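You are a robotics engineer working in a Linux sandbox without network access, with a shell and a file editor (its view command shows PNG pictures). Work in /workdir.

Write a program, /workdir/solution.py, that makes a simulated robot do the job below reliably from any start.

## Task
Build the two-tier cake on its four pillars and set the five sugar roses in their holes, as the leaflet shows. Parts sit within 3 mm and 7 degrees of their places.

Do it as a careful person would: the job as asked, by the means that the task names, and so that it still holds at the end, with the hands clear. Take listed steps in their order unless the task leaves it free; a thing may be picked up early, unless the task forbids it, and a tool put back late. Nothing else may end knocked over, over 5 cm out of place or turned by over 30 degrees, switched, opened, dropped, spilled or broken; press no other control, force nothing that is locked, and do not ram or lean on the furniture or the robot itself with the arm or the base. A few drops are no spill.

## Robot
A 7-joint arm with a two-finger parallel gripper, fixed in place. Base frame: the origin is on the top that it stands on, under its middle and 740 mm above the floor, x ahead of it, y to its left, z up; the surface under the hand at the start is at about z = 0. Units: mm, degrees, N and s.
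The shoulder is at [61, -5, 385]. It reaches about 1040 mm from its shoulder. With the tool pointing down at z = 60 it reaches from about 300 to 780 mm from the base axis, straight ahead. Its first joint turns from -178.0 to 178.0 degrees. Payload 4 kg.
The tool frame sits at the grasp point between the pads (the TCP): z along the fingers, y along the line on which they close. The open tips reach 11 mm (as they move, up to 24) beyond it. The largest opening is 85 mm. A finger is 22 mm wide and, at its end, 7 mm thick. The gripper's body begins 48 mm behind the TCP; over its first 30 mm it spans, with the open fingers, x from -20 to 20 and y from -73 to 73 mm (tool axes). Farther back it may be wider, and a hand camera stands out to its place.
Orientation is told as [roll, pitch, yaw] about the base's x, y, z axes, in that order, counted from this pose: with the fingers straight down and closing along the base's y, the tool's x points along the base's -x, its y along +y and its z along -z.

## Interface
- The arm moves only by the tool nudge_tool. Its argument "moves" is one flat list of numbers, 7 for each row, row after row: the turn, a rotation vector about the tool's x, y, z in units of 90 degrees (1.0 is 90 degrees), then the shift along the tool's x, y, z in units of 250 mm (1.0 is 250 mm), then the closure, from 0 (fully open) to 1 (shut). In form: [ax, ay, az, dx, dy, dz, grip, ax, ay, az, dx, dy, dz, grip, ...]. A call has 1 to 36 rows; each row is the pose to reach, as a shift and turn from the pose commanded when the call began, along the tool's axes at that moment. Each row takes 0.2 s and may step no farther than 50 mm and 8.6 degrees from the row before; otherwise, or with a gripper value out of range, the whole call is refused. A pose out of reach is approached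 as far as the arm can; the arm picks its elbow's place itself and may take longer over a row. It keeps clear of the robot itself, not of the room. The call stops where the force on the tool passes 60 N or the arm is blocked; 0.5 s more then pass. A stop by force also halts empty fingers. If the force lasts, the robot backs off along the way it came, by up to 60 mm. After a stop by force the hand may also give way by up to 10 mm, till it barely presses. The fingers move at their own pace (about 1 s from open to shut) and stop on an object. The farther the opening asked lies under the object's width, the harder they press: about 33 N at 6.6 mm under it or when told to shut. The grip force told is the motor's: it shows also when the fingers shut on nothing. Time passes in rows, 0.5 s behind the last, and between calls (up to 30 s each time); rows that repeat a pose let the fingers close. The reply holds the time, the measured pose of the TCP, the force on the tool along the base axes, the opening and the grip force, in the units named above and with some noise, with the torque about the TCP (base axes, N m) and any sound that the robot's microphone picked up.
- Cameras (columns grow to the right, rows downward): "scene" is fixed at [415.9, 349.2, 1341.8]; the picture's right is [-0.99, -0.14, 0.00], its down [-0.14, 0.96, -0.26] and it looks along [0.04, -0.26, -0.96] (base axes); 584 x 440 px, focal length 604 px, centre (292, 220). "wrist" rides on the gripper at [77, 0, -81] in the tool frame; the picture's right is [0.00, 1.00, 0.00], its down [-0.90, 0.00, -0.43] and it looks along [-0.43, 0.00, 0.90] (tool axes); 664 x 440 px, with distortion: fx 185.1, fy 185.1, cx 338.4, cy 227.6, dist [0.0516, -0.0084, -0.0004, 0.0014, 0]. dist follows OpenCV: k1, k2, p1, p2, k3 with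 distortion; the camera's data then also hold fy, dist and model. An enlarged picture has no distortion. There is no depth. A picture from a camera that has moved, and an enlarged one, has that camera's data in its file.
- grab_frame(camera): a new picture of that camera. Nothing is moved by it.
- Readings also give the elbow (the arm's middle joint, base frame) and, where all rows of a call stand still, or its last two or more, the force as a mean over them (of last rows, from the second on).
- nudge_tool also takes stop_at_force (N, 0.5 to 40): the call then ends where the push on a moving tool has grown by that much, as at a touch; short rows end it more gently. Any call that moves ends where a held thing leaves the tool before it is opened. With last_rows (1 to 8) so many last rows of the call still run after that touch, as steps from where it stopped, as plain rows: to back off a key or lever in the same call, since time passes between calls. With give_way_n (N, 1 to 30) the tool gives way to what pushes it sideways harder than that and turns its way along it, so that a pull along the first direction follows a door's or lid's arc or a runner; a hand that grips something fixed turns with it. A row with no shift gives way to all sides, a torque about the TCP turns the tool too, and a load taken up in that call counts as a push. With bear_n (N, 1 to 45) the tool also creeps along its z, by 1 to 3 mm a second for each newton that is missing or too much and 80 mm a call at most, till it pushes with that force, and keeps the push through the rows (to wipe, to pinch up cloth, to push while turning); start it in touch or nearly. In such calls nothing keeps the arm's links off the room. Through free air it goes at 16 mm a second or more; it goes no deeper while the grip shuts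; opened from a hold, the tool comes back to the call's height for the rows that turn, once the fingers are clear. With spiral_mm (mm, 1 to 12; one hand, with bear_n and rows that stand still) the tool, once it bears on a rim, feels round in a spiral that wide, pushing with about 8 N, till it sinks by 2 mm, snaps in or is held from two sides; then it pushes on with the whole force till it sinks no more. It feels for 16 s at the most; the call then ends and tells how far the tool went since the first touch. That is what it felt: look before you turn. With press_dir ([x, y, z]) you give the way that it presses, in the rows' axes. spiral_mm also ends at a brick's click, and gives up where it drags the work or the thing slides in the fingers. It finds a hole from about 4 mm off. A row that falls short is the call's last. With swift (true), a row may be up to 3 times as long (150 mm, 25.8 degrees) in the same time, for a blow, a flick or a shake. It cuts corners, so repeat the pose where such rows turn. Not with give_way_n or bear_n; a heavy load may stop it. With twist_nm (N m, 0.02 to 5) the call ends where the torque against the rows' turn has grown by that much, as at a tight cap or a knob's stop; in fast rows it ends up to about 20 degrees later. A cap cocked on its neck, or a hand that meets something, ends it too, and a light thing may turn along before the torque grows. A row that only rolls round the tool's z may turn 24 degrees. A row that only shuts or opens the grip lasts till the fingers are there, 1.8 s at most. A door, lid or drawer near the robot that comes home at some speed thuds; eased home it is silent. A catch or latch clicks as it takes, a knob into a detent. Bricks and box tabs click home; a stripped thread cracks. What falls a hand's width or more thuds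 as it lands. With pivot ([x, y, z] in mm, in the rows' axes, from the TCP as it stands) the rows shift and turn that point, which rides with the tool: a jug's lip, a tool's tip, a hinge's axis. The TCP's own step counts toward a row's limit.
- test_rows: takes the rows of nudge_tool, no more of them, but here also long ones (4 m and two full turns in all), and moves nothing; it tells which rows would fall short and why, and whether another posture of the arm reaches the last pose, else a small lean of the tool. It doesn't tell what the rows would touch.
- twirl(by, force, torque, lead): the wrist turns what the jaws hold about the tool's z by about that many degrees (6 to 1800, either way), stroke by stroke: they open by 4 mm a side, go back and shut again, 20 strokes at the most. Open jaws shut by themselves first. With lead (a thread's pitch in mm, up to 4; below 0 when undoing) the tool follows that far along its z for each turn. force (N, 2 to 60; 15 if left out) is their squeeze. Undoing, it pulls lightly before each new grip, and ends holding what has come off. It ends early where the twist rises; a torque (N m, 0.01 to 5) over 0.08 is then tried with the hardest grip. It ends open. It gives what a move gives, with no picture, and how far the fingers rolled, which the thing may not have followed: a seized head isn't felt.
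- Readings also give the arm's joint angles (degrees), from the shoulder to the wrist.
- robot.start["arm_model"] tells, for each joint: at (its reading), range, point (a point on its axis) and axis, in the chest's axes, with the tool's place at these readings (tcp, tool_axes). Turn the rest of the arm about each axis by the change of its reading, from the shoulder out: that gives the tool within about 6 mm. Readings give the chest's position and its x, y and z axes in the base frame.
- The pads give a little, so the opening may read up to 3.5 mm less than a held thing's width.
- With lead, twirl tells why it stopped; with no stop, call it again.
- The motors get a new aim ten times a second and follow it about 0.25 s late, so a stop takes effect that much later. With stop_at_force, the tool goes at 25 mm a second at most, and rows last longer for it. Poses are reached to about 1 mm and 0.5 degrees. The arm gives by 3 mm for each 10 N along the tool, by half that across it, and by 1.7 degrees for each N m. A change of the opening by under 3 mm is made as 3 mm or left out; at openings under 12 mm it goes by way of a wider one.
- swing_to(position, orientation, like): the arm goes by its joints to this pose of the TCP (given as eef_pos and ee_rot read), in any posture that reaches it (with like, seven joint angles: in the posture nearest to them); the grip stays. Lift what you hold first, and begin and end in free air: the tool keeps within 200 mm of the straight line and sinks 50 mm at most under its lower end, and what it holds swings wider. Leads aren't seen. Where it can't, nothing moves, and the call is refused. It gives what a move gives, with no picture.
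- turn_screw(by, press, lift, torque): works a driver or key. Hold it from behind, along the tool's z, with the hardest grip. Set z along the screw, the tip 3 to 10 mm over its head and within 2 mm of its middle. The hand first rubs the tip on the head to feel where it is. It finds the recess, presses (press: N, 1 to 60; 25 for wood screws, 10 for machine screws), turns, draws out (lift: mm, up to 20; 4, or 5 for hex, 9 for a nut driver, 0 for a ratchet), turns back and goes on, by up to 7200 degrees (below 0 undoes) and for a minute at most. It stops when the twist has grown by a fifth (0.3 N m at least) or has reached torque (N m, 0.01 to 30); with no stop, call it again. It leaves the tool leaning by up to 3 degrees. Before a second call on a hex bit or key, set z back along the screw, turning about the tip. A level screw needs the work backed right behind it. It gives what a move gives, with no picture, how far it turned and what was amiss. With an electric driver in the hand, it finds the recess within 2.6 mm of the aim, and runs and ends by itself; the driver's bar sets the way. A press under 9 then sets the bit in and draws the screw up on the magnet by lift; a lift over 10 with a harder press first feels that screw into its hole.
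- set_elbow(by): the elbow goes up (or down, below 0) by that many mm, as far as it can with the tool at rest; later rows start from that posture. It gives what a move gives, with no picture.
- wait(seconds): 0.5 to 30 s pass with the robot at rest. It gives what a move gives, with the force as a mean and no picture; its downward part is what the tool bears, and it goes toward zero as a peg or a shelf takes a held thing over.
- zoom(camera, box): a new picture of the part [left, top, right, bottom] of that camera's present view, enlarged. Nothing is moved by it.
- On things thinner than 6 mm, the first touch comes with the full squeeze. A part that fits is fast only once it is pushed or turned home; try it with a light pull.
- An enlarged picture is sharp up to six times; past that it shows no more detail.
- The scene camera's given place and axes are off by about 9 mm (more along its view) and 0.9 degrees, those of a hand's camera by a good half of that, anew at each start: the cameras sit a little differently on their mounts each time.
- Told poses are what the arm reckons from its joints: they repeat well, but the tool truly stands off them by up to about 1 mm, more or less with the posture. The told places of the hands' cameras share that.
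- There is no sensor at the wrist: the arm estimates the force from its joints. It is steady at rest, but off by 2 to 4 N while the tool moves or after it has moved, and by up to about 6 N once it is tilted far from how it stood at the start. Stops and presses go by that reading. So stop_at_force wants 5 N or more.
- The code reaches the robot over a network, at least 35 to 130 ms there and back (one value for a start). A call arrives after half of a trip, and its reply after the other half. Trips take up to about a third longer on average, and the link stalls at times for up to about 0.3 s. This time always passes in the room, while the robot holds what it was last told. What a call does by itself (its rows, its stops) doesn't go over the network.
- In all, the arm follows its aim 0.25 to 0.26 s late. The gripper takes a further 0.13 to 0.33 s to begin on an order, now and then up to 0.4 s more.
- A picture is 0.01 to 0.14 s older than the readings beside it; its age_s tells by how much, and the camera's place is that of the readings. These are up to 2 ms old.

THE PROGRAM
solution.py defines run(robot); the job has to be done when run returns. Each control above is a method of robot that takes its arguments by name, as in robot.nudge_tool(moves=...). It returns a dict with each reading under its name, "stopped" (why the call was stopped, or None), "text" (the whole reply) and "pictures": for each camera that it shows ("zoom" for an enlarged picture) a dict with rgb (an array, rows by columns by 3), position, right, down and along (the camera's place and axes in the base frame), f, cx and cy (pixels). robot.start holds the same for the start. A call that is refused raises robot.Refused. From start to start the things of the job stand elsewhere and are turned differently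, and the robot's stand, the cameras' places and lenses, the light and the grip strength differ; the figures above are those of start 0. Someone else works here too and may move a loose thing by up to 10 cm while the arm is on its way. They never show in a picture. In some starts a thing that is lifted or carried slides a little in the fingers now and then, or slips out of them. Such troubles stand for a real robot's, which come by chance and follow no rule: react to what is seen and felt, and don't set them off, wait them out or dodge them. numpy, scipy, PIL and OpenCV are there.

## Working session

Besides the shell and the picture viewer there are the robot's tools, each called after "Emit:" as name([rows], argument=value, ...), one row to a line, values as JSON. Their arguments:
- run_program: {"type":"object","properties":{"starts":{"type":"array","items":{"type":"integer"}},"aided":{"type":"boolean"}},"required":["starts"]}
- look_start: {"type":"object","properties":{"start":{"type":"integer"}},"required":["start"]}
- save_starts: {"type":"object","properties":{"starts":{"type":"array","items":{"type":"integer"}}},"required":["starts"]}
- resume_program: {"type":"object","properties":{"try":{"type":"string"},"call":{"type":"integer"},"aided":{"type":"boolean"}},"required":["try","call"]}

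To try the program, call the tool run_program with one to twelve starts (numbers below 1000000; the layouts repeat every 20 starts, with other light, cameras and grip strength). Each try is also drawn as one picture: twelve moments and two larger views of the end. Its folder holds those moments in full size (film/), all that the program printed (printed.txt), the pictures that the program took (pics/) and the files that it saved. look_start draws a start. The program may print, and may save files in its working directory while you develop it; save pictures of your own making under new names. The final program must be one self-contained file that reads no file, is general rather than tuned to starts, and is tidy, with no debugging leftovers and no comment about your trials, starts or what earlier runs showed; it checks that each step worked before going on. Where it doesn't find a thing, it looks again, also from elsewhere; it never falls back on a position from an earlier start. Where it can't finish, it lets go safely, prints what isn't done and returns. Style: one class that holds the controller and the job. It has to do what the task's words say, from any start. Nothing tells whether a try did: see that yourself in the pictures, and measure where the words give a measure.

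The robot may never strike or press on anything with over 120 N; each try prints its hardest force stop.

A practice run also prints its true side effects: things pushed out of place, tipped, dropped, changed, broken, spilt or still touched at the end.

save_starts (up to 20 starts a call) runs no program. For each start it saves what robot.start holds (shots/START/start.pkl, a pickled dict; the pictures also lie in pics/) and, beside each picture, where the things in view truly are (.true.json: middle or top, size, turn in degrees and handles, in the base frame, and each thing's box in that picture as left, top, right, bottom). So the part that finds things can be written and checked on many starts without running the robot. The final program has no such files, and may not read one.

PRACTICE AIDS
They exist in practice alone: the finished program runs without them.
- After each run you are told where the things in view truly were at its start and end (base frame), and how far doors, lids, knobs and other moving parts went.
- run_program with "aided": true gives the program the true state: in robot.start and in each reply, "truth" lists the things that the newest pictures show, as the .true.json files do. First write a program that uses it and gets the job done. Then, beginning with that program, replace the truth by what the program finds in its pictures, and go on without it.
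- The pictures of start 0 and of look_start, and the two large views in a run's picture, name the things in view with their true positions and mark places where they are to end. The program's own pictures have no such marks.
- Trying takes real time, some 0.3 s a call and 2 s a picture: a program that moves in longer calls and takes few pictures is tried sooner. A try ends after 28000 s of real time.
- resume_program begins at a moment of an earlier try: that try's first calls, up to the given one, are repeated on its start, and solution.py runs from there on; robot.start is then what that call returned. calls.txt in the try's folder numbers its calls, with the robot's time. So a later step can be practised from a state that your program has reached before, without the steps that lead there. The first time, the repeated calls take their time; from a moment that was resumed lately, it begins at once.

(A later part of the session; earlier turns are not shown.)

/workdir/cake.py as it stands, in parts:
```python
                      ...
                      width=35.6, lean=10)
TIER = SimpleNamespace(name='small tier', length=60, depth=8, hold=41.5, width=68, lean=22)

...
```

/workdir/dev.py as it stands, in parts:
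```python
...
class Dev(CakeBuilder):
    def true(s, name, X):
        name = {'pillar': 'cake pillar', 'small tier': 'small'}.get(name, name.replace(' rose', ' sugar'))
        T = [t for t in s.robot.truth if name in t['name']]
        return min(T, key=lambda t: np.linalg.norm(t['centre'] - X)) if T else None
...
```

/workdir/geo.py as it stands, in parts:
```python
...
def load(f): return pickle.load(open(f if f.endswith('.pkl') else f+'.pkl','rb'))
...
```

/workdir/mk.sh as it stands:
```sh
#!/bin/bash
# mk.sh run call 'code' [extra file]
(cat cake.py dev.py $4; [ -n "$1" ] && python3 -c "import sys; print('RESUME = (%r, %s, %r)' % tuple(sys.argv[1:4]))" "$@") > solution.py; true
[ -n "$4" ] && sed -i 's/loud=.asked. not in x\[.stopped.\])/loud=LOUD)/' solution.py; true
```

```bash
cd /workdir && sed -n 370,710p cake.py
```

```text
                       for h in range(1, 6)] for side in range(-9, 10)]).mean(1)
    score = (edges[0] + edges[-1] - edges[2:-2].max(0)).mean(1) / 2
    if likely is not None:
        score += 0.1 * (abs(wrap(bearings - likely, 90)) < 4)
    return bearings[score.argmax()] if score.max() > 0.2 else None


class CakeBuilder:
    """Drives the arm and does the job."""

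    def __init__(self, robot):
        self.robot = robot
        self.read(robot.start)
        self.aim = (self.tcp, self.axes)
        self.closure = 0.0
        self.home = self.aim
        self.mount_camera(np.zeros(6))
        self.board = None       # its bearing points along it, away from the robot
        self.cake = None        # the middle of the large cake's top
        self.yaw = None         # the bearing of a pink rose's hole
        self.tier = None        # the point between the small tier's feet
        self.tallest = PIN_TOP  # the height to clear on the way
        self.spare = {}         # by name: where parts were last seen waiting
        self.held = None        # the part in the fingers, with tip and axis in tool axes
        self.origin = None      # where its tip stood, and the hand's bearing there
        self.pattern = None     # its petals as they looked when it was gripped

    # The arm

    def read(self, reply):
        self.tcp = np.array(reply['eef_pos'], float)
        attitude = Rotation.from_euler('xyz', reply['ee_rot'], degrees=True)
        self.axes = attitude.as_matrix() @ TOOL_DOWN
        self.width, self.squeeze = reply['width'], reply['grasp_force']
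        self.stopped = reply['stopped']
        self.still = False

    def wait(self, seconds=0.5):
        self.read(self.robot.wait(seconds=seconds))
        self.still = True

    def nudge(self, tcp, axes, step, **options):
        """One straight move in rows of up to step mm. Tells whether it arrived."""
        shift = (tcp - self.aim[0]) @ self.aim[1]
        spin = rotvec_of(self.aim[1].T @ axes)
        needed = max(np.linalg.norm(shift) / step, np.linalg.norm(spin) / 7)
        rows = int(np.clip(np.ceil(needed), 1, 36))
        moves = [float(value) for k in range(1, rows + 1)
                 for value in (*(spin * k / rows / 90), *(shift * k / rows / 250), self.closure)]
        self.read(self.robot.nudge_tool(moves=moves, **options))
        if self.stopped or np.linalg.norm(self.tcp - tcp) > 3:
            self.aim = (self.tcp, self.axes)
            return False
        # Rows count from the commanded pose, so that is tracked, drawn gently to the readings.
        self.aim = (tcp + (self.tcp - tcp) / 4, turn(rotvec_of(self.axes @ axes.T) / 4) @ axes)
        return True

    def move(self, tcp, axes=None, step=30):
        """A move through free air, taken up again where it ends early without a collision."""
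        axes = self.aim[1] if axes is None else axes
        for _ in range(3):
            if self.nudge(tcp, axes, step):
                return True
            if self.stopped and 'held thing' not in self.stopped:
                break
        return False

    def lower(self, tcp, axes, step, fragile_at=None):
        """A move that ends at a touch. Gives the distance that was left.

        The force reading is rough, so a touch is believed when it comes twice at one depth,
        or at once at the TCP height fragile_at, where soft cake may be in the way.
        """
        touches = []
        while len(touches) < 6 and not self.nudge(tcp, axes, step, stop_at_force=8):
            left = np.linalg.norm(tcp - self.tcp)
            if (left < 2.5 or any(abs(left - other) < 1.5 for other in touches)
                    or fragile_at is not None and abs(self.tcp[2] - fragile_at) < 4.5):
                break
            touches.append(left)
            self.move(self.tcp + 4 * unit(self.tcp - tcp), step=4)
        return np.linalg.norm(tcp - self.tcp)

    def jaws(self, width):
        self.closure = float(np.clip(1 - width / WIDE_OPEN, 0, 1))
        self.nudge(*self.aim, 1)

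    def rise(self, height, step=15):
        self.move(self.reachable(self.aim[0] + height * UP, self.aim[1]), step=step)

    @staticmethod
    def reachable(tcp, axes):
        """That point, lowered if the arm can't reach so high there."""
        wrist = tcp - WRIST_BEHIND * axes[:, 2] - SHOULDER
        ceiling = np.sqrt(max(0, WRIST_RANGE[1] ** 2 - wrist[:2] @ wrist[:2]))
        return tcp - UP * np.clip(wrist[2] - ceiling, 0, max(0, tcp[2] - 200))

    def travel(self, tcp, axes, step=30):
        """Up, over everything on the board, and down."""
        hangs = max(25, -(self.axes @ self.held.tip)[2]) if self.held else 25
        safe = self.tallest + 18 + hangs
        if self.tcp[2] < safe - 2:
            self.rise(safe - self.tcp[2], min(step, 20))
        above = self.reachable(at(tcp, max(safe, tcp[2])), axes)
        stations = [(above, axes), (self.reachable(tcp, axes), axes)]
        if np.linalg.norm(rotvec_of(self.axes.T @ axes)) > 120:
            halfway = (self.tcp + above) / 2
            stations.insert(0, (halfway, hand(bearing_of(halfway - SHOULDER))))
        for place, attitude in stations[:None if tcp[2] < above[2] - 0.1 else -1]:
            if not self.move(place, attitude, step) and np.linalg.norm(self.tcp - place) > 15:
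                raise RuntimeError('the arm could not get to where it had to go')

    # The camera

    @staticmethod
    def view_of(picture, mount):
        u, _, v = np.linalg.svd([picture['right'], picture['down'], picture['along']])
        return SimpleNamespace(logs=np.log(picture['rgb'].astype(np.float32) + 4),
                               eye=picture['position'] + mount[:3] @ u @ v,
                               axes=turn(mount[3:]) @ u @ v, f=picture['f'],
                               centre=np.array([picture['cx'], picture['cy']]),
                               dist=picture.get('dist', (0, 0)))

    def mount_camera(self, mount):
        """Notes the wrist camera's shift and turn from its told place; lens is it in tool axes."""
        self.mount = mount
        self.lens = self.view_of(self.robot.start['pictures']['wrist'], mount)
        self.lens.eye = (self.lens.eye - self.home[0]) @ self.home[1]
        self.lens.axes = self.lens.axes @ self.home[1]

    def look(self, targets=None, margin=0):
        """A wrist picture: all of it, or enlarged to so many mm round one or more points."""
        if not self.still:
            self.wait()
        if targets is None:
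            reply = self.robot.grab_frame(camera='wrist')
            return self.view_of(reply['pictures']['wrist'], self.mount)
        targets = (np.reshape(targets, (-1, 1, 3)) - self.tcp) @ self.axes
        sides = margin * self.lens.axes[:2]
        pixels = project(self.lens, targets + np.r_[sides, -sides])
        size = np.array(self.lens.logs.shape[1::-1])
        low, high = (corner.clip(0, size) for corner in (pixels.min((0, 1)), pixels.max((0, 1))))
        half = size / 2 * max(1 / 6, *(high - low) / size)
        middle = np.clip((low + high) / 2, half, size - half)
        box = [float(edge) for edge in (*(middle - half), *(middle + half))]
        reply = self.robot.zoom(camera='wrist', box=box)
        return self.view_of(reply['pictures']['zoom'], self.mount)

    def look_down_on(self, target, height, axes, half, step=30):
        """Brings the camera so far over a target, as nearly straight above as it can see."""
        eye = target + height * unit(UP - 1.5 * axes[:, 2])
        self.travel(eye - axes @ self.lens.eye, axes, step)
        return self.look(target, half)

    # Finding things

    def on_board(self, point, margin=0):
        offset = way(self.board.bearing + np.array([0, 90])) @ (point - self.board.middle)
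        return (abs(offset) < BOARD_SIZE / 2 + margin).all()

    def survey(self):
        """Finds the board and the large cake, and leaves the arm in a roomy posture."""
        self.move(at(self.tcp, 390))
        sightings = [find_board(self.view_of(picture, self.mount), 400 * way(0))
                     for picture in self.robot.start['pictures'].values()]
        guesses = [board.middle for board in sorted(filter(None, sightings),
                                                    key=lambda board: -board.size.prod())]
        for k, guess in enumerate(guesses + [450 * way(a) for a in (0, 40, -20)]):
            outward = bearing_of(guess - SHOULDER)
            guess = SHOULDER + np.clip(apart(guess, SHOULDER), 330, 520) * way(outward)
            self.move(at(guess, 380))
            if k == 0:
                self.read(self.robot.swing_to(position=[float(v) for v in at(guess, 380)],
                                              orientation=[0, 0, float(wrap(outward + 180))],
                                              like=[float(outward), 20, 0, 90, 0, 70, 0]))
                self.aim = (at(guess, 380), hand(outward))
            self.move(at(guess, 340), hand(outward + 90))
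            self.board = find_board(self.look(), guess)
            if self.board and (abs(self.board.size - BOARD_SIZE) < 50).all():
                self.board.bearing = outward + wrap(self.board.bearing - outward, 180)
                if self.spot_cake(self.look(self.board.middle, 200), self.board.middle, 200):
                    return
        raise RuntimeError('the board with the large cake was not found')

    def spot_cake(self, view, around, half):
        """Takes the large cake's place from its rose and pillar holes, or the roses in them."""
        holes = find_holes(view, at(around, CAKE_TOP - THROAT), half)
        heads = [place for _, place in
                 find_heads(view, at(around, CAKE_TOP + PINK.head - PINK.depth), half)]
        match = match_holes(holes + heads, [1] * len(holes) + [0.1] * len(heads))
        if match:
            before = self.board.bearing if self.yaw is None else self.yaw
            self.cake, turned = match[0], wrap(match[1] - before, 90)
            if len(holes) > 4 or abs(turned) > 1.5:
                self.yaw = before + turned
        return bool(match)

    def watch_cake(self, axes, step=30):
        """Looks down on the large cake, from higher up if need be, and notes where it is."""
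        for around, height, half in ((self.cake, 250, 110), (self.cake, 330, 200),
                                     (self.board.middle, 350, 280)):
            view = self.look_down_on(at(around, CAKE_TOP), height, axes, half, step)
            if self.spot_cake(view, around, half):
                if apart(self.cake, around) > 15:
                    view = self.look_down_on(self.cake, 250, axes, 110, step)
                    self.spot_cake(view, self.cake, 110)
                return view
        raise RuntimeError('the large cake was not found again')

    def calibrate(self):
        """Finds how the wrist camera really sits, from four views of the cake's holes."""
        for _ in range(3):
            outward = bearing_of(self.cake - SHOULDER)
            sights = []
            for bearing, lean, z in ((80, 0, 175), (0, 0, 250), (0, 22, 190), (-80, 0, 175)):
                self.travel(at(self.cake, z), hand(outward + bearing, lean))
                view = self.look(self.cake, 95)
                if self.spot_cake(view, self.cake, 100):
                    for hole in find_holes(view, self.cake - THROAT * UP, 75):
                        gaps = np.linalg.norm(hole_places(self.cake, self.yaw) - hole, axis=1)
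                        if gaps.min() < 5:
                            sights.append((gaps.argmin(), view.eye, view.axes,
                                           unit(view.axes @ (hole - view.eye))))
            if len(sights) >= 22:
                index, eyes, axes, rays = map(np.array, zip(*sights))

                def misses(x):
                    holes = np.einsum('nij,nj->ni', axes, hole_places(x[6:9], x[9])[index] - eyes)
                    off_rays = np.cross((holes - x[:3]) @ turn(x[3:6]).T, rays)
                    return np.r_[off_rays.ravel(), x[:6] / 50]

                solution = least_squares(misses, np.r_[np.zeros(6), self.cake, self.yaw])
                if solution.fun.std() < 0.2:
                    self.mount_camera(solution.x[:6])
                    self.cake = at(solution.x[6:8], CAKE_TOP)
                    return
            self.watch_cake(hand(outward))
        raise RuntimeError('the camera could not be calibrated')

    def overviews(self):
        """Pictures of the whole board, from one place after another."""
        along, across = way(self.board.bearing), way(self.board.bearing + 90)
        for ahead, aside in ((60, 60), (150, -30), (-80, 60), (150, 110), (0, -40)):
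            target = self.board.middle + ahead * along + aside * across
            self.look_down_on(target, 390, hand(self.board.bearing + 90), 0)
            yield self.look(target - 40 * across, 260)

    def standing(self, kind, view, around, half):
        """The tips of the parts of a kind that wait in their holder."""
        if kind is PILLAR:
            hide(view, [(0, 102), (10, 102), (78, 84)], at(self.cake, BOARD_TOP))
            tips = [fit(view, PILLAR_SHAPE, tip, UP, 4 * np.eye(3)[:2], scales=(2, 1),
                        weight=lambda points: 1.0 * (points[:, 2] > 50))
                    for _, tip in scan_pillars(view, at(around, kind.rest), half)
                    if self.on_board(tip)]
            tips = [found.tip for found in tips if found.score > 0.47]
        else:
            tips = [at(place, kind.rest) for other, place in
                    find_heads(view, at(around, kind.rest + kind.head), half) if other is kind]
        return [tip for tip in tips if self.on_board(tip) and apart(tip, self.cake) > 112]

    def next_part(self, kind):
        """The tip of a waiting part; the one nearest the open side of the board comes first."""
        if not self.spare.get(kind.name):
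            for view in self.overviews():
                self.spare = {other.name: self.standing(other, view, self.board.middle, 320)
                              for other in (PINK, YELLOW, RED, PILLAR)
                              if other is not PILLAR or kind is PILLAR}
                if self.spare[kind.name]:
                    break
            else:
                raise RuntimeError(f'no {kind.name} was found')
        self.spare[kind.name].sort(key=lambda tip: tip @ way(self.board.bearing + 90))
        return self.spare[kind.name].pop()

    # A part in the fingers

    def holding(self):
        if self.held.kind is TIER:
            return self.squeeze > 1.5
        return self.squeeze > 5 and abs(self.width - self.held.kind.width) < 6

    def note_held(self, kind, tip, axis):
        self.held = SimpleNamespace(kind=kind, tip=(tip - self.tcp) @ self.axes,
                                    axis=axis @ self.axes)

    def held_now(self):
        """The held part's tip and axis in the base frame."""
        return self.tcp + self.axes @ self.held.tip, self.axes @ self.held.axis

    def upright(self, bearing):
        """Tool axes toward a bearing that hold the part upright."""
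        axes = hand(bearing)
        return Rotation.align_vectors([UP], [axes @ self.held.axis])[0].as_matrix() @ axes

    def pose_for(self, tip, bearing):
        axes = self.upright(bearing)
        return tip - axes @ self.held.tip, axes

    def look_at_held(self, *also):
        kind, (tip, axis) = self.held.kind, self.held_now()
        if kind is TIER:
            return self.look(tip + 30 * axis, 80)
        return self.look([tip, tip + kind.length * axis, *also], 16)

    def measure_held(self, view, doubt):
        """Finds how the part sits between the pads. Gives how far its tip was off."""
        kind, (tip, axis) = self.held.kind, self.held_now()
        jaw = self.axes[:, 1]
        ahead = np.cross(jaw, axis)
        shifts, turns = [doubt * ahead, doubt * axis, 0.7 * jaw], [doubt * jaw, 0.3 * ahead]
        if kind is PILLAR:
            def weight(points):
                local = (points - self.tcp) @ self.axes
                beside_pads = (abs(local[:, 1]) > 7) & (local[:, 2] > -15)
                return ~beside_pads * (1 + 3 * np.exp(-np.linalg.norm(points - tip, axis=1) / 12))
            found = fit(view, PILLAR_SHAPE, tip, axis, shifts, turns, kind.hold, (0.8, 0.5, 0.3),
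                        weight)
        elif kind is TIER:
            squash = np.eye(3) - (1 - self.width / 84.5) * np.outer(jaw, jaw)
            found = fit(view, TIER_SHAPE, tip, axis, shifts, turns, kind.hold, (1.5, 0.8, 0.5),
                        squash=squash)
        else:
            head = tip + kind.head * axis
            score, head, leaning = follow_head(view, self.pattern, head, axis, jaw)
            found = SimpleNamespace(tip=head - kind.head * leaning, axis=leaning, score=score)
            stem = find_stem(view, head)
            if stem is not None:
                ray = stem - view.eye
                found.tip = view.eye + ray * ((found.tip - view.eye) @ leaning) / (ray @ leaning)
        if found.score < 0.4:
            return np.inf
        self.note_held(kind, found.tip, found.axis)
        return np.linalg.norm(np.cross(found.tip - tip, axis))

    def pillar_slid(self, view):
        """Whether the held pillar has shifted, going by its top, which shows against the hand."""
        tip, axis = self.held_now()
        found = fit(view, PILLAR_SHAPE, tip, axis, [2.5 * axis, 0.3 * self.axes[:, 1]],
                    scales=(0.8, 0.5, 0.3), weight=lambda points: (points - self.tcp) @ axis > 15)
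        return abs((found.tip - tip) @ axis) > 1.7
```

```bash
cd /workdir && ./mk.sh 057_start127 229 'releases(d, [(0, 70.5, 6, (77, 85.2))] * 14, 1, riser=(282, -47))' exp_rel.py && tail -2 solution.py && ls runs | tail -8
```

```text
    print('lost lifts', lost)
RESUME = ('057_start127', 229, 'releases(d, [(0, 70.5, 6, (77, 85.2))] * 14, 1, riser=(282, -47))')
063_start125
064_start127
065_start127
066_start127
067_start127
068_start127
069_start127
070_start127
```

Emit:
resume_program(try="057_start127", call=304, aided=true)

```text
start 127: the program ran to its end; ended at 606 s after 157 calls; force stops 0; side effects: tier upper broken; picture: runs/071_start127/film.png
truly, at the start (base frame, mm): large iced cake middle [488.0, -69.0, 50.0], turned -178.0 degrees; cake pillar middle [645.0, 12.0, 73.0], turned -178.0 degrees; cake pillar middle [648.0, -36.0, 73.0], turned -178.0 degrees; cake pillar middle [650.0, -89.0, 73.0], turned -178.0 degrees; cake pillar middle [651.0, -138.0, 73.0], turned -178.0 degrees; pink sugar rose middle [732.0, 81.0, 39.0], turned -178.0 degrees; pink sugar rose middle [739.0, -84.0, 39.0], turned -178.0 degrees; yellow sugar rose middle [735.0, 26.0, 39.0], turned -178.0 degrees; yellow sugar rose middle [741.0, -139.0, 39.0], turned -178.0 degrees; small iced cake middle [282.0, -47.0, 74.0], turned -178.0 degrees; red sugar rose middle [737.0, -29.0, 42.0], turned -178.0 degrees; tiered cake leaflet middle [514.0, -332.0, 133.0], turned -179.0 degrees
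truly, at the end (base frame, mm): large iced cake middle [488.0, -66.0, 50.0], turned -178.0 degrees; cake pillar middle [462.0, -42.0, 92.0], turned 63.0 degrees; cake pillar middle [464.0, -93.0, 92.0], turned 106.0 degrees; cake pillar middle [513.0, -40.0, 92.0], turned 167.0 degrees; cake pillar middle [515.0, -91.0, 92.0], turned -74.0 degrees; pink sugar rose middle [427.0, -68.0, 88.0], turned 77.0 degrees; pink sugar rose middle [550.0, -64.0, 88.0], turned 92.0 degrees; yellow sugar rose middle [485.0, -5.0, 88.0], turned -178.0 degrees; yellow sugar rose middle [491.0, -128.0, 88.0], turned 171.0 degrees; small iced cake middle [283.0, -46.0, 74.0], turned 175.0 degrees; red sugar rose middle [737.0, -29.0, 42.0], turned -178.0 degrees; pillar holder middle [650.0, -62.0, 29.0], turned -179.0 degrees; rose holder middle [737.0, -29.0, 25.0], turned -178.0 degrees; wooden pastry board middle [487.0, -39.0, 6.0], turned -178.0 degrees; tiered cake leaflet middle [514.0, -332.0, 133.0], turned -179.0 degrees
lost [488.  -66.  147.5]
(0, 70.5, 6, (77, 85.2)) -11.2 [-164  125  -95] -7 t0 76.9/0 84.8/0 => [-164  125  -95] -7 t0
fell
(0, 70.5, 6, (77, 85.2)) 5 4 X
lost lifts 4
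t 606.1 calls 386 pics 27
```

```bash
cd /workdir && cat runs/071_start127/log.txt | cut -c1-150
```

```text
mount [1.441, 2.552, 6.369, 0.32, 0.236, -0.963] [489.4 -69.   87.5] 1.6699824514786297
    230 nudge_tool 403.9 [488.8, -69.8, 252.6] 85.1 0.1 [0.6, 1.2, -1.0] 
    231 nudge_tool 404.7 [489.2, -69.1, 234.0] 85.1 0.1 [0.2, -1.8, -0.8] 
    234 nudge_tool 407.4 [487.6, -69.6, 226.0] 85.1 0.1 [0.0, -1.5, -3.1] 
    235 nudge_tool 409.2 [487.8, -68.9, 180.6] 85.1 0.1 [1.1, -0.3, 0.7] 
    236 nudge_tool 410.5 [488.7, -68.6, 182.6] 71.6 10.6 [1.4, -0.4, 4.0] 
    238 nudge_tool 414.1 [487.9, -69.0, 204.0] 68.0 4.4 [-0.7, -1.5, -6.1] 
    241 nudge_tool 417.9 [282.8, -48.8, 203.8] 68.0 3.9 [1.6, 0.3, -4.1] 
    242 nudge_tool 420.5 [282.6, -48.4, 88.2] 68.4 4.7 [0.3, 0.9, -0.9] 
    243 nudge_tool 421.8 [282.6, -48.5, 88.2] 85.1 0.0 [0.1, 0.3, 0.6] 
    246 nudge_tool 424.8 [282.2, -48.0, 133.0] 85.1 0.1 [1.4, -0.9, -2.5] 
    247 nudge_tool 425.5 [281.6, -46.3, 130.9] 85.1 0.1 [0.6, -1.5, -1.4] 
    248 nudge_tool 427.2 [283.0, -46.0, 85.6] 85.1 0.0 [0.5, -0.7, -0.3] 
    249 nudge_tool 428.4 [283.4, -46.3, 86.7] 73.3 7.8 [-0.8, -1.8, 3.0] 
    251 nudge_tool 432.7 [282.2, -46.3, 97.2] 71.3 2.0 [1.1, -1.5, -6.0] 
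    254 nudge_tool 435.9 [281.6, -45.5, 207.9] 71.3 2.2 [0.5, 0.0, -6.6] 
    255 nudge_tool 439.4 [487.8, -67.2, 208.0] 71.3 1.7 [-2.0, -0.4, -3.8] 
    258 nudge_tool 441.7 [488.8, -69.8, 199.0] 71.3 1.9 [-0.8, -0.5, -3.5] 
    259 nudge_tool 443.2 [489.2, -69.6, 186.4] 72.4 5.9 [-0.7, -2.8, 0.1] 
    262 nudge_tool 445.5 [489.1, -68.9, 184.9] 77.9 1.2 [-0.5, -0.7, -0.1] 
    263 nudge_tool 446.6 [489.1, -69.0, 184.8] 84.8 0.1 [0.0, -0.9, -0.9] 
    264 nudge_tool 448.9 [488.5, -69.4, 235.3] 84.8 0.0 [0.2, -1.9, -3.0] 
(0, 70.5, 6, (77, 85.2)) -4.5 [1 0 5] 1 t2 77.9/1 84.8/0 => [0 0 0] -1 t0
    267 nudge_tool 450.8 [488.2, -67.5, 226.1] 84.8 0.1 [1.0, -1.1, -0.7] 
    268 nudge_tool 452.5 [488.0, -67.6, 180.6] 84.8 0.0 [0.9, -1.1, -0.8] 
    269 nudge_tool 453.6 [488.7, -68.1, 182.8] 71.6 12.0 [0.1, -2.4, 2.9] 
    271 nudge_tool 457.2 [487.8, -68.1, 204.3] 68.4 3.6 [0.4, -1.3, -5.5] 
    274 nudge_tool 461.1 [282.4, -48.3, 203.7] 68.8 3.9 [2.3, -0.9, -4.6] 
    275 nudge_tool 463.6 [282.4, -47.6, 87.6] 68.8 5.2 [0.4, 0.5, 0.3] 
    276 nudge_tool 465.2 [282.6, -47.9, 87.6] 85.1 0.1 [0.8, 0.3, 0.9] 
    279 nudge_tool 467.9 [282.5, -47.7, 131.7] 85.1 0.1 [0.8, -2.0, -3.1] 
    280 nudge_tool 468.6 [282.0, -47.2, 130.7] 85.1 0.1 [-0.3, -1.1, -0.9] 
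    281 nudge_tool 470.4 [282.5, -47.5, 85.6] 85.1 0.0 [-0.2, -0.5, 0.9] 
    282 nudge_tool 471.7 [282.7, -47.7, 86.2] 73.3 7.0 [-0.2, -0.5, 2.0] 
    284 nudge_tool 476.2 [282.1, -47.6, 97.7] 71.3 2.4 [0.8, -0.6, -5.5] 
    287 nudge_tool 479.4 [281.7, -47.4, 208.3] 71.3 1.6 [-1.1, -2.0, -7.5] 
    288 nudge_tool 483.0 [487.9, -67.4, 208.3] 71.3 1.7 [-1.1, -0.6, -4.8] 
    291 nudge_tool 485.2 [488.9, -68.3, 197.6] 71.3 2.1 [0.4, -0.2, -3.0] 
    292 nudge_tool 487.1 [489.2, -68.6, 187.6] 72.0 3.8 [0.9, -0.5, 0.1] stopped in row 5: the held thing left the tool; the commande
STOP 292 487.1 [489.2, -68.6, 187.6] 72.0 3.8 [0.9, -0.5, 0.1] stopped in row 5: the held t
    293 nudge_tool 488.0 [489.5, -69.0, 184.0] 72.4 5.7 [-1.3, -1.2, 1.1] 
    296 nudge_tool 490.8 [489.4, -68.7, 184.0] 78.8 2.7 [0.3, -0.8, -1.1] 
    297 nudge_tool 492.0 [489.3, -68.8, 183.9] 85.1 0.1 [1.3, -0.2, -1.6] 
    298 nudge_tool 494.3 [489.1, -68.8, 233.4] 85.1 0.0 [1.3, -1.6, -2.4] 
(0, 70.5, 6, (77, 85.2)) -5.6 [ 1 -1  4] 1 t2 78.8/3 85.1/0 => [ 1 -1  0] 0 t0
    301 nudge_tool 496.1 [489.7, -66.8, 225.0] 85.1 0.1 [-0.3, -2.4, -1.5] 
    302 nudge_tool 497.9 [488.8, -66.6, 180.2] 85.1 0.0 [0.7, -1.0, -1.0] 
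    303 nudge_tool 499.0 [489.0, -67.3, 182.2] 72.0 11.3 [-0.9, -1.5, 1.6] 
    305 nudge_tool 502.9 [488.9, -66.6, 204.1] 65.2 0.1 [0.4, -1.1, -6.3] 
    308 nudge_tool 505.0 [489.4, -67.2, 204.2] 85.1 0.1 [-1.2, -2.3, -2.8] 
    309 nudge_tool 506.1 [489.2, -67.0, 244.0] 85.1 0.1 [-0.2, -1.5, -2.1] 
    312 nudge_tool 508.2 [488.5, -66.6, 225.5] 85.1 0.0 [-0.4, -0.9, -0.7] 
    313 nudge_tool 509.9 [488.7, -66.5, 180.6] 85.1 0.0 [-0.4, -1.0, 0.8] 
    314 nudge_tool 512.0 [489.3, -66.3, 182.6] 70.7 11.5 [-0.2, -0.8, 3.0] 
    316 nudge_tool 515.1 [488.8, -67.1, 205.1] 68.0 4.1 [0.6, -0.9, -6.3] 
    319 nudge_tool 519.4 [282.7, -47.5, 204.6] 67.7 4.5 [1.2, 0.3, -4.3] 
    320 nudge_tool 521.8 [282.5, -47.8, 120.4] 70.0 6.5 [0.1, -0.5, -0.2] stopped in row 8: the held thing left the tool; the commande
STOP 320 521.8 [282.5, -47.8, 120.4] 70.0 6.5 [0.1, -0.5, -0.2] stopped in row 8: the held t
    321 nudge_tool 523.4 [283.2, -47.5, 90.6] 68.4 7.5 [0.7, -1.9, 7.7] 
    322 nudge_tool 524.8 [283.2, -47.4, 90.2] 85.1 0.0 [0.8, -1.0, 0.2] 
    325 nudge_tool 527.5 [282.4, -47.4, 134.1] 85.1 0.1 [1.0, -1.5, -2.8] 
    326 nudge_tool 528.5 [282.6, -46.2, 129.7] 85.1 0.1 [-0.2, -0.9, -0.9] 
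    327 nudge_tool 530.2 [282.7, -46.5, 85.6] 85.1 0.1 [-0.3, -0.8, -0.4] 
    328 nudge_tool 532.1 [283.1, -46.8, 86.3] 71.3 2.3 [-0.5, 0.0, -0.4] 
    330 nudge_tool 536.3 [283.2, -47.0, 89.9] 71.3 1.8 [0.6, -0.9, -4.6] stopped in row 4: the held thing left the tool; the commande
STOP 330 536.3 [283.2, -47.0, 89.9] 71.3 1.8 [0.6, -0.9, -4.6] stopped in row 4: the held t
    331 nudge_tool 537.8 [282.7, -46.5, 97.7] 71.3 2.8 [0.7, -0.7, -4.7] 
    334 nudge_tool 540.1 [282.7, -46.3, 98.7] 84.8 0.0 [0.2, -0.1, -1.8] 
    337 nudge_tool 542.5 [282.7, -47.2, 144.3] 84.8 0.1 [1.1, -1.2, -1.6] 
    338 nudge_tool 543.2 [281.9, -47.5, 131.9] 84.8 0.0 [-0.8, -0.2, -0.1] 
    339 nudge_tool 545.0 [282.0, -47.0, 86.2] 84.8 0.1 [-0.3, -1.2, 0.3] 
    340 nudge_tool 546.9 [282.5, -47.4, 87.0] 71.3 3.5 [0.5, -1.6, 3.0] 
    342 nudge_tool 551.4 [282.1, -47.3, 95.1] 70.4 1.9 [-0.4, 0.4, -4.1] stopped in row 6: the held thing left the tool; the commande
STOP 342 551.4 [282.1, -47.3, 95.1] 70.4 1.9 [-0.4, 0.4, -4.1] stopped in row 6: the held t
    343 nudge_tool 552.3 [281.4, -46.9, 98.0] 70.4 1.9 [-0.2, -0.4, -4.6] 
    346 nudge_tool 554.8 [282.3, -47.8, 99.0] 85.1 0.1 [-1.0, 0.9, -0.3] 
    349 nudge_tool 557.2 [281.8, -47.4, 143.9] 85.1 0.2 [0.2, -0.6, -2.4] 
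    350 nudge_tool 557.9 [282.6, -46.0, 131.2] 85.1 0.0 [-0.1, -1.3, 0.4] 
    351 nudge_tool 559.7 [282.8, -46.6, 86.4] 85.1 0.0 [-0.6, -1.3, -0.8] 
    352 nudge_tool 561.5 [283.0, -46.9, 86.9] 71.6 3.8 [1.1, -2.0, 1.0] 
    354 nudge_tool 565.8 [282.2, -46.0, 98.5] 71.3 2.4 [0.2, -0.7, -6.4] 
    357 nudge_tool 568.2 [282.3, -46.1, 98.4] 85.1 0.1 [0.7, -1.1, -2.1] 
    360 nudge_tool 570.6 [282.8, -46.3, 143.6] 85.1 0.2 [-0.1, -1.3, -2.9] 
    361 nudge_tool 571.4 [282.7, -46.4, 130.5] 84.8 0.1 [0.2, 0.0, -0.1] 
    362 nudge_tool 573.1 [283.1, -46.5, 86.2] 85.1 0.0 [-0.3, -0.3, -0.7] 
    363 nudge_tool 575.1 [283.1, -46.6, 86.7] 71.3 3.2 [0.1, -0.8, 2.2] 
    365 nudge_tool 579.4 [283.6, -46.2, 92.2] 70.7 1.3 [-0.6, -0.5, -3.4] stopped in row 5: the held thing left the tool; the commande
STOP 365 579.4 [283.6, -46.2, 92.2] 70.7 1.3 [-0.6, -0.5, -3.4] stopped in row 5: the held t
    366 nudge_tool 580.5 [282.9, -45.7, 97.9] 70.7 1.9 [0.3, -0.5, -6.9] 
    369 nudge_tool 582.8 [283.8, -46.2, 98.9] 84.8 0.0 [1.3, -1.4, -3.0] 
    370 nudge_tool 584.9 [283.5, -46.7, 208.7] 84.8 0.0 [-0.1, -0.5, -2.3] 
    371 nudge_tool 588.4 [487.3, -65.4, 208.3] 84.8 0.2 [-0.9, -1.2, 0.1] 
    374 nudge_tool 596.2 [651.5, -81.9, 298.6] 84.8 0.1 [-0.9, -0.2, -1.7] 
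    375 nudge_tool 597.2 [653.0, -81.6, 300.0] 84.8 0.1 [-0.2, -0.4, -2.1] 
    376 nudge_tool 598.1 [654.7, -81.8, 301.0] 84.8 0.0 [-0.3, -0.5, -1.2] 
    377 nudge_tool 599.0 [655.8, -81.5, 300.9] 84.8 0.0 [0.5, -0.5, -1.2] 
    378 nudge_tool 600.0 [657.4, -81.5, 300.8] 84.8 0.0 [-1.1, -0.7, -0.5] 
    379 nudge_tool 600.9 [658.7, -81.2, 300.5] 84.8 0.0 [-0.6, -0.1, -0.3] 
    382 nudge_tool 603.1 [658.8, -81.3, 300.4] 76.9 0.1 [-0.8, -0.2, -0.5] 
    383 nudge_tool 604.3 [658.8, -81.3, 300.4] 84.8 0.1 [-0.5, -0.2, -0.4] 
    384 nudge_tool 605.0 [658.9, -81.2, 296.6] 84.8 0.0 [0.0, -0.5, -0.6] 
(0, 70.5, 6, (77, 85.2)) -11.2 [-164  125  -95] -7 t0 76.9/0 84.8/0 => [-164  125  -95] -7 t0
```

```bash
cd /workdir && ls shots | head -3; ls shots/0/pics; python3 -c "
import json,glob
for f in sorted(glob.glob('shots/0/pics/*.true.json'))[:1]:
    j=json.load(open(f))
    for t in (j if isinstance(j,list) else j.get('things',j)):
        print(t)
"; ls runs/070_start127 runs/071_start127; for r in runs/06[3-9]* runs/070*; do echo $r; tail -5 $r/printed.txt | cut -c1-200; done
```

```text
0
1
10
000_scene.json
000_scene.png
000_scene.true.json
000_wrist.json
000_wrist.png
000_wrist.true.json
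{'name': 'large iced cake', 'centre': [422.0, 44.0, 50.0], 'size': [196.0, 196.0, 75.0], 'yaw': 95.0, 'tilt': 0, 'foot_top_z': [12.0, 87.0], 'box': [259, 222, 346, 308]}
{'name': 'cake pillar', 'centre': [588.0, 82.0, 73.0], 'size': [20.0, 20.0, 110.0], 'yaw': -179.0, 'tilt': 0, 'foot_top_z': [18.0, 128.0], 'box': [217, 255, 229, 269]}
{'name': 'cake pillar', 'centre': [590.0, 33.0, 73.0], 'size': [20.0, 20.0, 110.0], 'yaw': -179.0, 'tilt': 2, 'foot_top_z': [18.0, 128.0], 'box': [220, 233, 232, 248]}
{'name': 'cake pillar', 'centre': [591.0, -19.0, 73.0], 'size': [20.0, 20.0, 110.0], 'yaw': -179.0, 'tilt': 2, 'foot_top_z': [18.0, 128.0], 'box': [224, 209, 236, 226]}
{'name': 'cake pillar', 'centre': [591.0, -68.0, 73.0], 'size': [20.0, 20.0, 110.0], 'yaw': -179.0, 'tilt': 0, 'foot_top_z': [18.0, 128.0], 'box': [228, 188, 239, 205]}
{'name': 'pink sugar rose', 'centre': [677.0, 149.0, 39.0], 'size': [27.0, 27.0, 38.0], 'yaw': -179.0, 'tilt': 0, 'foot_top_z': [20.0, 58.0], 'box': [173, 284, 186, 297]}
{'name': 'pink sugar rose', 'centre': [680.0, -16.0, 39.0], 'size': [27.0, 27.0, 38.0], 'yaw': -179.0, 'tilt': 0, 'foot_top_z': [20.0, 58.0], 'box': [186, 212, 199, 225]}
{'name': 'yellow sugar rose', 'centre': [678.0, 94.0, 39.0], 'size': [27.0, 27.0, 38.0], 'yaw': -179.0, 'tilt': 0, 'foot_top_z': [20.0, 58.0], 'box': [177, 260, 190, 272]}
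{'name': 'yellow sugar rose', 'centre': [681.0, -71.0, 39.0], 'size': [27.0, 27.0, 38.0], 'yaw': -179.0, 'tilt': 0, 'foot_top_z': [20.0, 58.0], 'box': [191, 189, 203, 202]}
{'name': 'small iced cake', 'centre': [224.0, 30.0, 74.0], 'size': [124.0, 124.0, 60.0], 'yaw': -179.0, 'tilt': 0, 'foot_top_z': [44.0, 104.0], 'box': [364, 240, 421, 295]}
{'name': 'red sugar rose', 'centre': [679.0, 39.0, 42.0], 'size': [36.0, 36.0, 45.0], 'yaw': -179.0, 'tilt': 0, 'foot_top_z': [20.0, 65.0], 'box': [179, 233, 197, 250]}
{'name': 'tiered cake leaflet', 'centre': [499.0, -300.0, 133.0], 'size': [420.0, 193.0, 265.0], 'yaw': 179.0, 'tilt': 0, 'foot_top_z': [0.0, 265.0], 'box': [195, 30, 396, 174]}
{'name': 'pillar holder', 'centre': [589.0, 7.0, 29.0], 'size': [50.0, 200.0, 34.0], 'yaw': -179.0, 'tilt': 0, 'foot_top_z': [12.0, 46.0], 'box': [212, 192, 249, 282]}
{'name': 'wooden pastry board', 'centre': [429.0, 34.0, 6.0], 'size': [600.0, 330.0, 12.0], 'yaw': -179.0, 'tilt': 0, 'foot_top_z': [0.0, 12.0], 'box': [156, 177, 435, 351]}
{'name': 'rose holder', 'centre': [679.0, 39.0, 25.0], 'size': [45.0, 270.0, 26.0], 'yaw': -179.0, 'tilt': 0, 'foot_top_z': [12.0, 38.0], 'box': [169, 186, 210, 306]}
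runs/070_start127:
calls.txt
film
film.png
log.txt
pics
printed.txt
solution.py
states.pkl

runs/071_start127:
calls.txt
film
film.png
log.txt
pics
printed.txt
solution.py
states.pkl
runs/063_start125
tier_seated 277 True [  0.   1. 119.] 0 0.0
t 392.2 calls 301 pics 15
runs/064_start127
tier_seated 297 False [ 19. -13. 118.] 3 36.0
tier 308 [506.8 -81.2 136.1] [-0.2  0.8 -1.9] 3
SLID 324 small tier [ 2.  -3.7  0.6] tilt 2 est err [-0.2 -0.2  0.3]
tier_seated 345 True [  0.   0. 119.] 0 2.0
t 486.2 calls 369 pics 28
runs/065_start127
cur -4.1 [2 1 8] 0 t0 77.6/2 [2 0 4] 0 t5 85.1/0 [-1  0  0] 0 t0 => [0 0 0] 1 t0
fast -4.7 [1 0 7] -1 t0 85.1/0 [-1  0  0] 1 t0 => [-1  0  0] 1 t0
fast -4.3 [1 0 6] -1 t0 84.8/0 [-1  2  0] 0 t0 => [-1  1  0] 0 t0
{'slow': [1, 1], 'cur': [1, 1], 'fast': [1, 1]}
t 553.0 calls 373 pics 37
runs/066_start127
fast -3.8 85.1/0 => [6 3 4] 0 t6
cur -5.9 77.6/0 85.1/0 => [-223  202 -130] 14 t167
fell
{'cur': [1, 1, 1, 1, 1, 0], 'fast': [0, 1, 1, 1, 0], 'fast3': [1, 0, 1, 1, 1]}
t 703.2 calls 461 pics 33
runs/067_start127
(45, 68, 9, (85.2,)) -9.8 [ 2 -2  8] -1 t0 84.8/0 => [-196   43 -127] -5 t180
fell
(45, 68, 6, (77, 85.2)) 5 7 6
(45, 68, 9, (85.2,)) 8 8 X
t 523.2 calls 329 pics 19
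runs/068_start127
(0, 68, 6, (77, 85.2)) poor grip [-1  1 19] 1 t5
(0, 68, 6, (77, 85.2)) -4.4 [ 1 -1  5] 0 t1 77.2/0 [ 208   14 -131] 34 t168 85.1/0 [ 208   14 -131] 34 t168 => [ 208   14 -131] 34 t168
fell
(0, 68, 6, (77, 85.2)) X
t 427.1 calls 253 pics 6
runs/069_start127
(0, 68, -2, (85.2,)) 2.1 [ 0  0 10] 0 t1 85.1/0 [ 201   26 -131] 22 t168 => [ 201   26 -131] 22 t168
fell
(0, 68, -2, (85.2,)) X 10 10 9 9 10 X X
(0, 68, -2, (77, 85.2)) 10 9 10 10 10 X 10
t 697.1 calls 510 pics 68
runs/070_start127
fell
(45, 68.5, 2, (77, 85.2)) X
(45, 68.5, 2, (85.2,)) X
lost lifts 0
t 490.7 calls 298 pics 13
```

View /workdir/runs/071_start127/film.png

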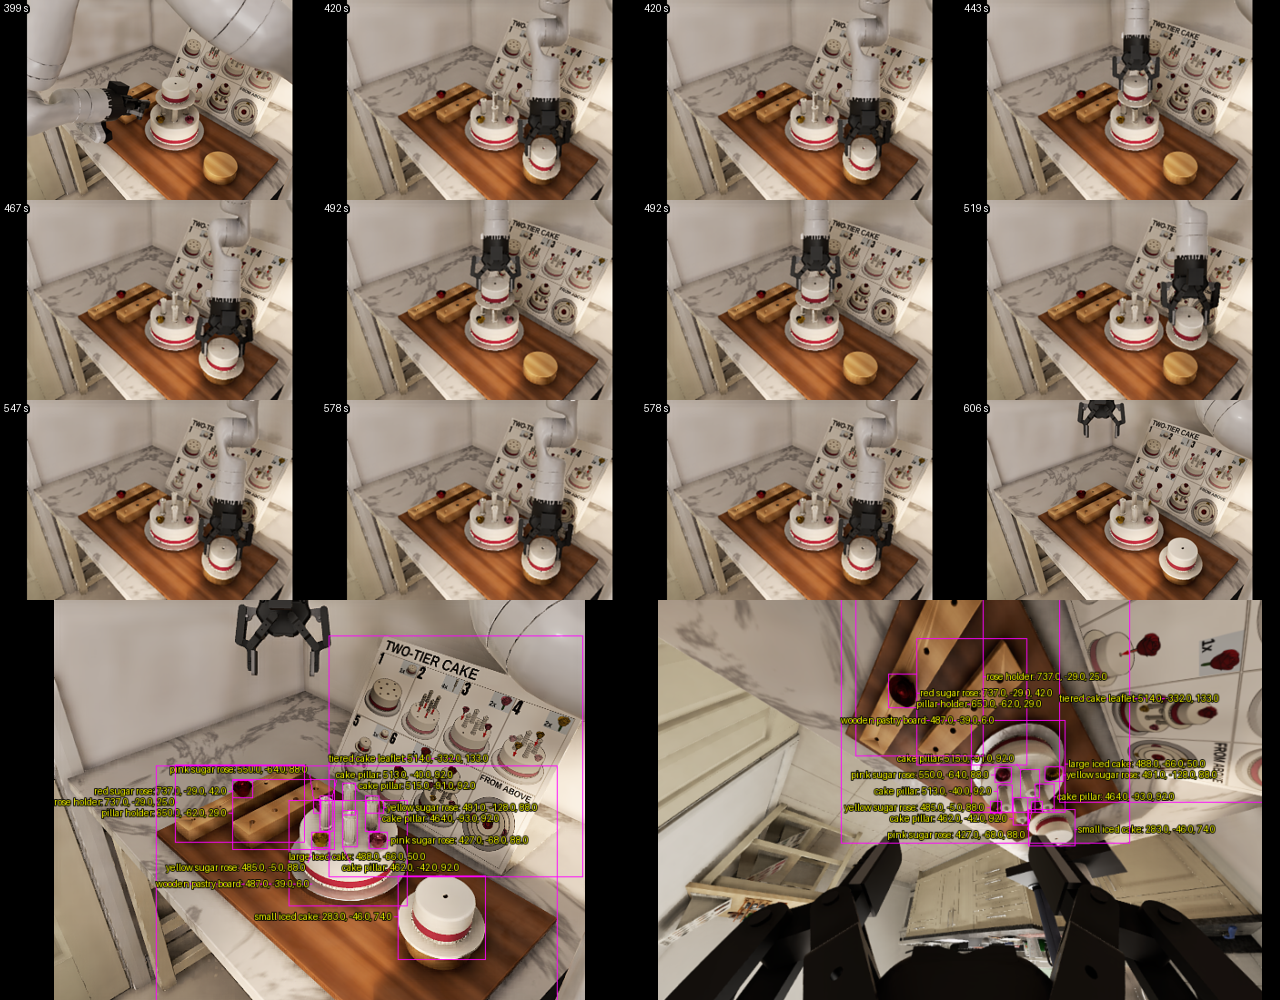

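```bash
cd /workdir && printf 'def run(robot):\n    robot.wait(seconds=0.5)\n' > solution.py && sed -n '378,400p' runs/071_start127/calls.txt | cut -c1-110
```

```text
378 499.0 s nudge_tool
379 500.6 s wait
380 502.9 s nudge_tool
381 504.0 s wait
382 504.0 s zoom
383 505.0 s nudge_tool
384 506.1 s nudge_tool
385 507.2 s wait
386 507.2 s zoom
387 508.2 s nudge_tool
388 509.9 s nudge_tool
389 512.0 s nudge_tool
390 513.5 s wait
391 515.1 s nudge_tool
392 516.1 s wait
393 516.1 s zoom
394 519.4 s nudge_tool
395 521.8 s nudge_tool
396 523.4 s nudge_tool
397 524.8 s nudge_tool
398 526.3 s wait
399 526.4 s zoom
400 527.5 s nudge_tool
```

Emit:
resume_program(try="071_start127", call=394)

```text
start 127: the program ran to its end; ended at 521 s after 1 calls; force stops 0; side effects: tier upper is still touched; picture: runs/072_start127/film.png
truly, at the start (base frame, mm): large iced cake middle [488.0, -69.0, 50.0], turned -178.0 degrees; cake pillar middle [645.0, 12.0, 73.0], turned -178.0 degrees; cake pillar middle [648.0, -36.0, 73.0], turned -178.0 degrees; cake pillar middle [650.0, -89.0, 73.0], turned -178.0 degrees; cake pillar middle [651.0, -138.0, 73.0], turned -178.0 degrees; pink sugar rose middle [732.0, 81.0, 39.0], turned -178.0 degrees; pink sugar rose middle [739.0, -84.0, 39.0], turned -178.0 degrees; yellow sugar rose middle [735.0, 26.0, 39.0], turned -178.0 degrees; yellow sugar rose middle [741.0, -139.0, 39.0], turned -178.0 degrees; small iced cake middle [282.0, -47.0, 74.0], turned -178.0 degrees; red sugar rose middle [737.0, -29.0, 42.0], turned -178.0 degrees; tiered cake leaflet middle [514.0, -332.0, 133.0], turned -179.0 degrees
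truly, at the end (base frame, mm): large iced cake middle [488.0, -66.0, 50.0], turned -178.0 degrees; cake pillar middle [462.0, -42.0, 92.0], turned 63.0 degrees; cake pillar middle [464.0, -93.0, 92.0], turned 106.0 degrees; cake pillar middle [513.0, -40.0, 92.0], turned 167.0 degrees; cake pillar middle [515.0, -91.0, 92.0], turned -74.0 degrees; pink sugar rose middle [427.0, -68.0, 88.0], turned 77.0 degrees; pink sugar rose middle [550.0, -64.0, 88.0], turned 92.0 degrees; yellow sugar rose middle [485.0, -5.0, 88.0], turned -178.0 degrees; yellow sugar rose middle [491.0, -128.0, 88.0], turned 171.0 degrees; small iced cake middle [282.0, -46.0, 190.0], turned -178.0 degrees; red sugar rose middle [737.0, -29.0, 42.0], turned -178.0 degrees; beech riser middle [282.0, -47.0, 28.0], turned -178.0 degrees; wooden pastry board middle [487.0, -39.0, 6.0], turned -178.0 degrees; tiered cake leaflet middle [514.0, -332.0, 133.0], turned -179.0 degrees; pillar holder middle [650.0, -62.0, 29.0], turned -179.0 degrees
```

Emit:
resume_program(try="071_start127", call=395)

```text
start 127: the program ran to its end; ended at 522 s after 1 calls; force stops 0; side effects: tier upper is still touched; picture: runs/073_start127/film.png
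truly, at the start (base frame, mm): large iced cake middle [488.0, -69.0, 50.0], turned -178.0 degrees; cake pillar middle [645.0, 12.0, 73.0], turned -178.0 degrees; cake pillar middle [648.0, -36.0, 73.0], turned -178.0 degrees; cake pillar middle [650.0, -89.0, 73.0], turned -178.0 degrees; cake pillar middle [651.0, -138.0, 73.0], turned -178.0 degrees; pink sugar rose middle [732.0, 81.0, 39.0], turned -178.0 degrees; pink sugar rose middle [739.0, -84.0, 39.0], turned -178.0 degrees; yellow sugar rose middle [735.0, 26.0, 39.0], turned -178.0 degrees; yellow sugar rose middle [741.0, -139.0, 39.0], turned -178.0 degrees; small iced cake middle [282.0, -47.0, 74.0], turned -178.0 degrees; red sugar rose middle [737.0, -29.0, 42.0], turned -178.0 degrees; tiered cake leaflet middle [514.0, -332.0, 133.0], turned -179.0 degrees
truly, at the end (base frame, mm): large iced cake middle [488.0, -66.0, 50.0], turned -178.0 degrees; cake pillar middle [462.0, -42.0, 92.0], turned 63.0 degrees; cake pillar middle [464.0, -93.0, 92.0], turned 106.0 degrees; cake pillar middle [513.0, -40.0, 92.0], turned 167.0 degrees; cake pillar middle [515.0, -91.0, 92.0], turned -74.0 degrees; pink sugar rose middle [427.0, -68.0, 88.0], turned 77.0 degrees; pink sugar rose middle [550.0, -64.0, 88.0], turned 92.0 degrees; yellow sugar rose middle [485.0, -5.0, 88.0], turned -178.0 degrees; yellow sugar rose middle [491.0, -128.0, 88.0], turned 171.0 degrees; small iced cake middle [282.0, -47.0, 74.0], turned 178.0 degrees; red sugar rose middle [737.0, -29.0, 42.0], turned -178.0 degrees; beech riser middle [282.0, -47.0, 28.0], turned -178.0 degrees; wooden pastry board middle [487.0, -39.0, 6.0], turned -178.0 degrees; tiered cake leaflet middle [514.0, -332.0, 133.0], turned -179.0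 degrees; pillar holder middle [650.0, -62.0, 29.0], turned -179.0 degrees
```

Emit:
resume_program(try="071_start127", call=397)

```text
start 127: the program ran to its end; ended at 528 s after 1 calls; force stops 1, the hardest at 60 N; side effects: none; picture: runs/074_start127/film.png
truly, at the start (base frame, mm): large iced cake middle [488.0, -69.0, 50.0], turned -178.0 degrees; cake pillar middle [645.0, 12.0, 73.0], turned -178.0 degrees; cake pillar middle [648.0, -36.0, 73.0], turned -178.0 degrees; cake pillar middle [650.0, -89.0, 73.0], turned -178.0 degrees; cake pillar middle [651.0, -138.0, 73.0], turned -178.0 degrees; pink sugar rose middle [732.0, 81.0, 39.0], turned -178.0 degrees; pink sugar rose middle [739.0, -84.0, 39.0], turned -178.0 degrees; yellow sugar rose middle [735.0, 26.0, 39.0], turned -178.0 degrees; yellow sugar rose middle [741.0, -139.0, 39.0], turned -178.0 degrees; small iced cake middle [282.0, -47.0, 74.0], turned -178.0 degrees; red sugar rose middle [737.0, -29.0, 42.0], turned -178.0 degrees; tiered cake leaflet middle [514.0, -332.0, 133.0], turned -179.0 degrees
truly, at the end (base frame, mm): large iced cake middle [488.0, -66.0, 50.0], turned -178.0 degrees; cake pillar middle [462.0, -42.0, 92.0], turned 63.0 degrees; cake pillar middle [464.0, -93.0, 92.0], turned 106.0 degrees; cake pillar middle [513.0, -40.0, 92.0], turned 167.0 degrees; cake pillar middle [515.0, -91.0, 92.0], turned -74.0 degrees; pink sugar rose middle [427.0, -68.0, 88.0], turned 77.0 degrees; pink sugar rose middle [550.0, -64.0, 88.0], turned 92.0 degrees; yellow sugar rose middle [485.0, -5.0, 88.0], turned -178.0 degrees; yellow sugar rose middle [491.0, -128.0, 88.0], turned 171.0 degrees; small iced cake middle [285.0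, -47.0, 74.0], turned -180.0 degrees; red sugar rose middle [737.0, -29.0, 42.0], turned -178.0 degrees; beech riser middle [282.0, -47.0, 28.0], turned -178.0 degrees; wooden pastry board middle [487.0, -39.0, 6.0], turned -178.0 degrees; tiered cake leaflet middle [514.0, -332.0, 133.0], turned -179.0 degrees; pillar holder middle [650.0, -62.0, 29.0], turned -179.0 degrees
```

```bash
cd /workdir && sed -i 's/hold=41.5, width=68, lean=22/hold=41.5, width=70.5, lean=22/' cake.py && grep -n "^TIER =" cake.py && cp cake.py solution.py && cp cake.py cake_v3.py
```

```text
47:TIER = SimpleNamespace(name='small tier', length=60, depth=8, hold=41.5, width=70.5, lean=22)
```

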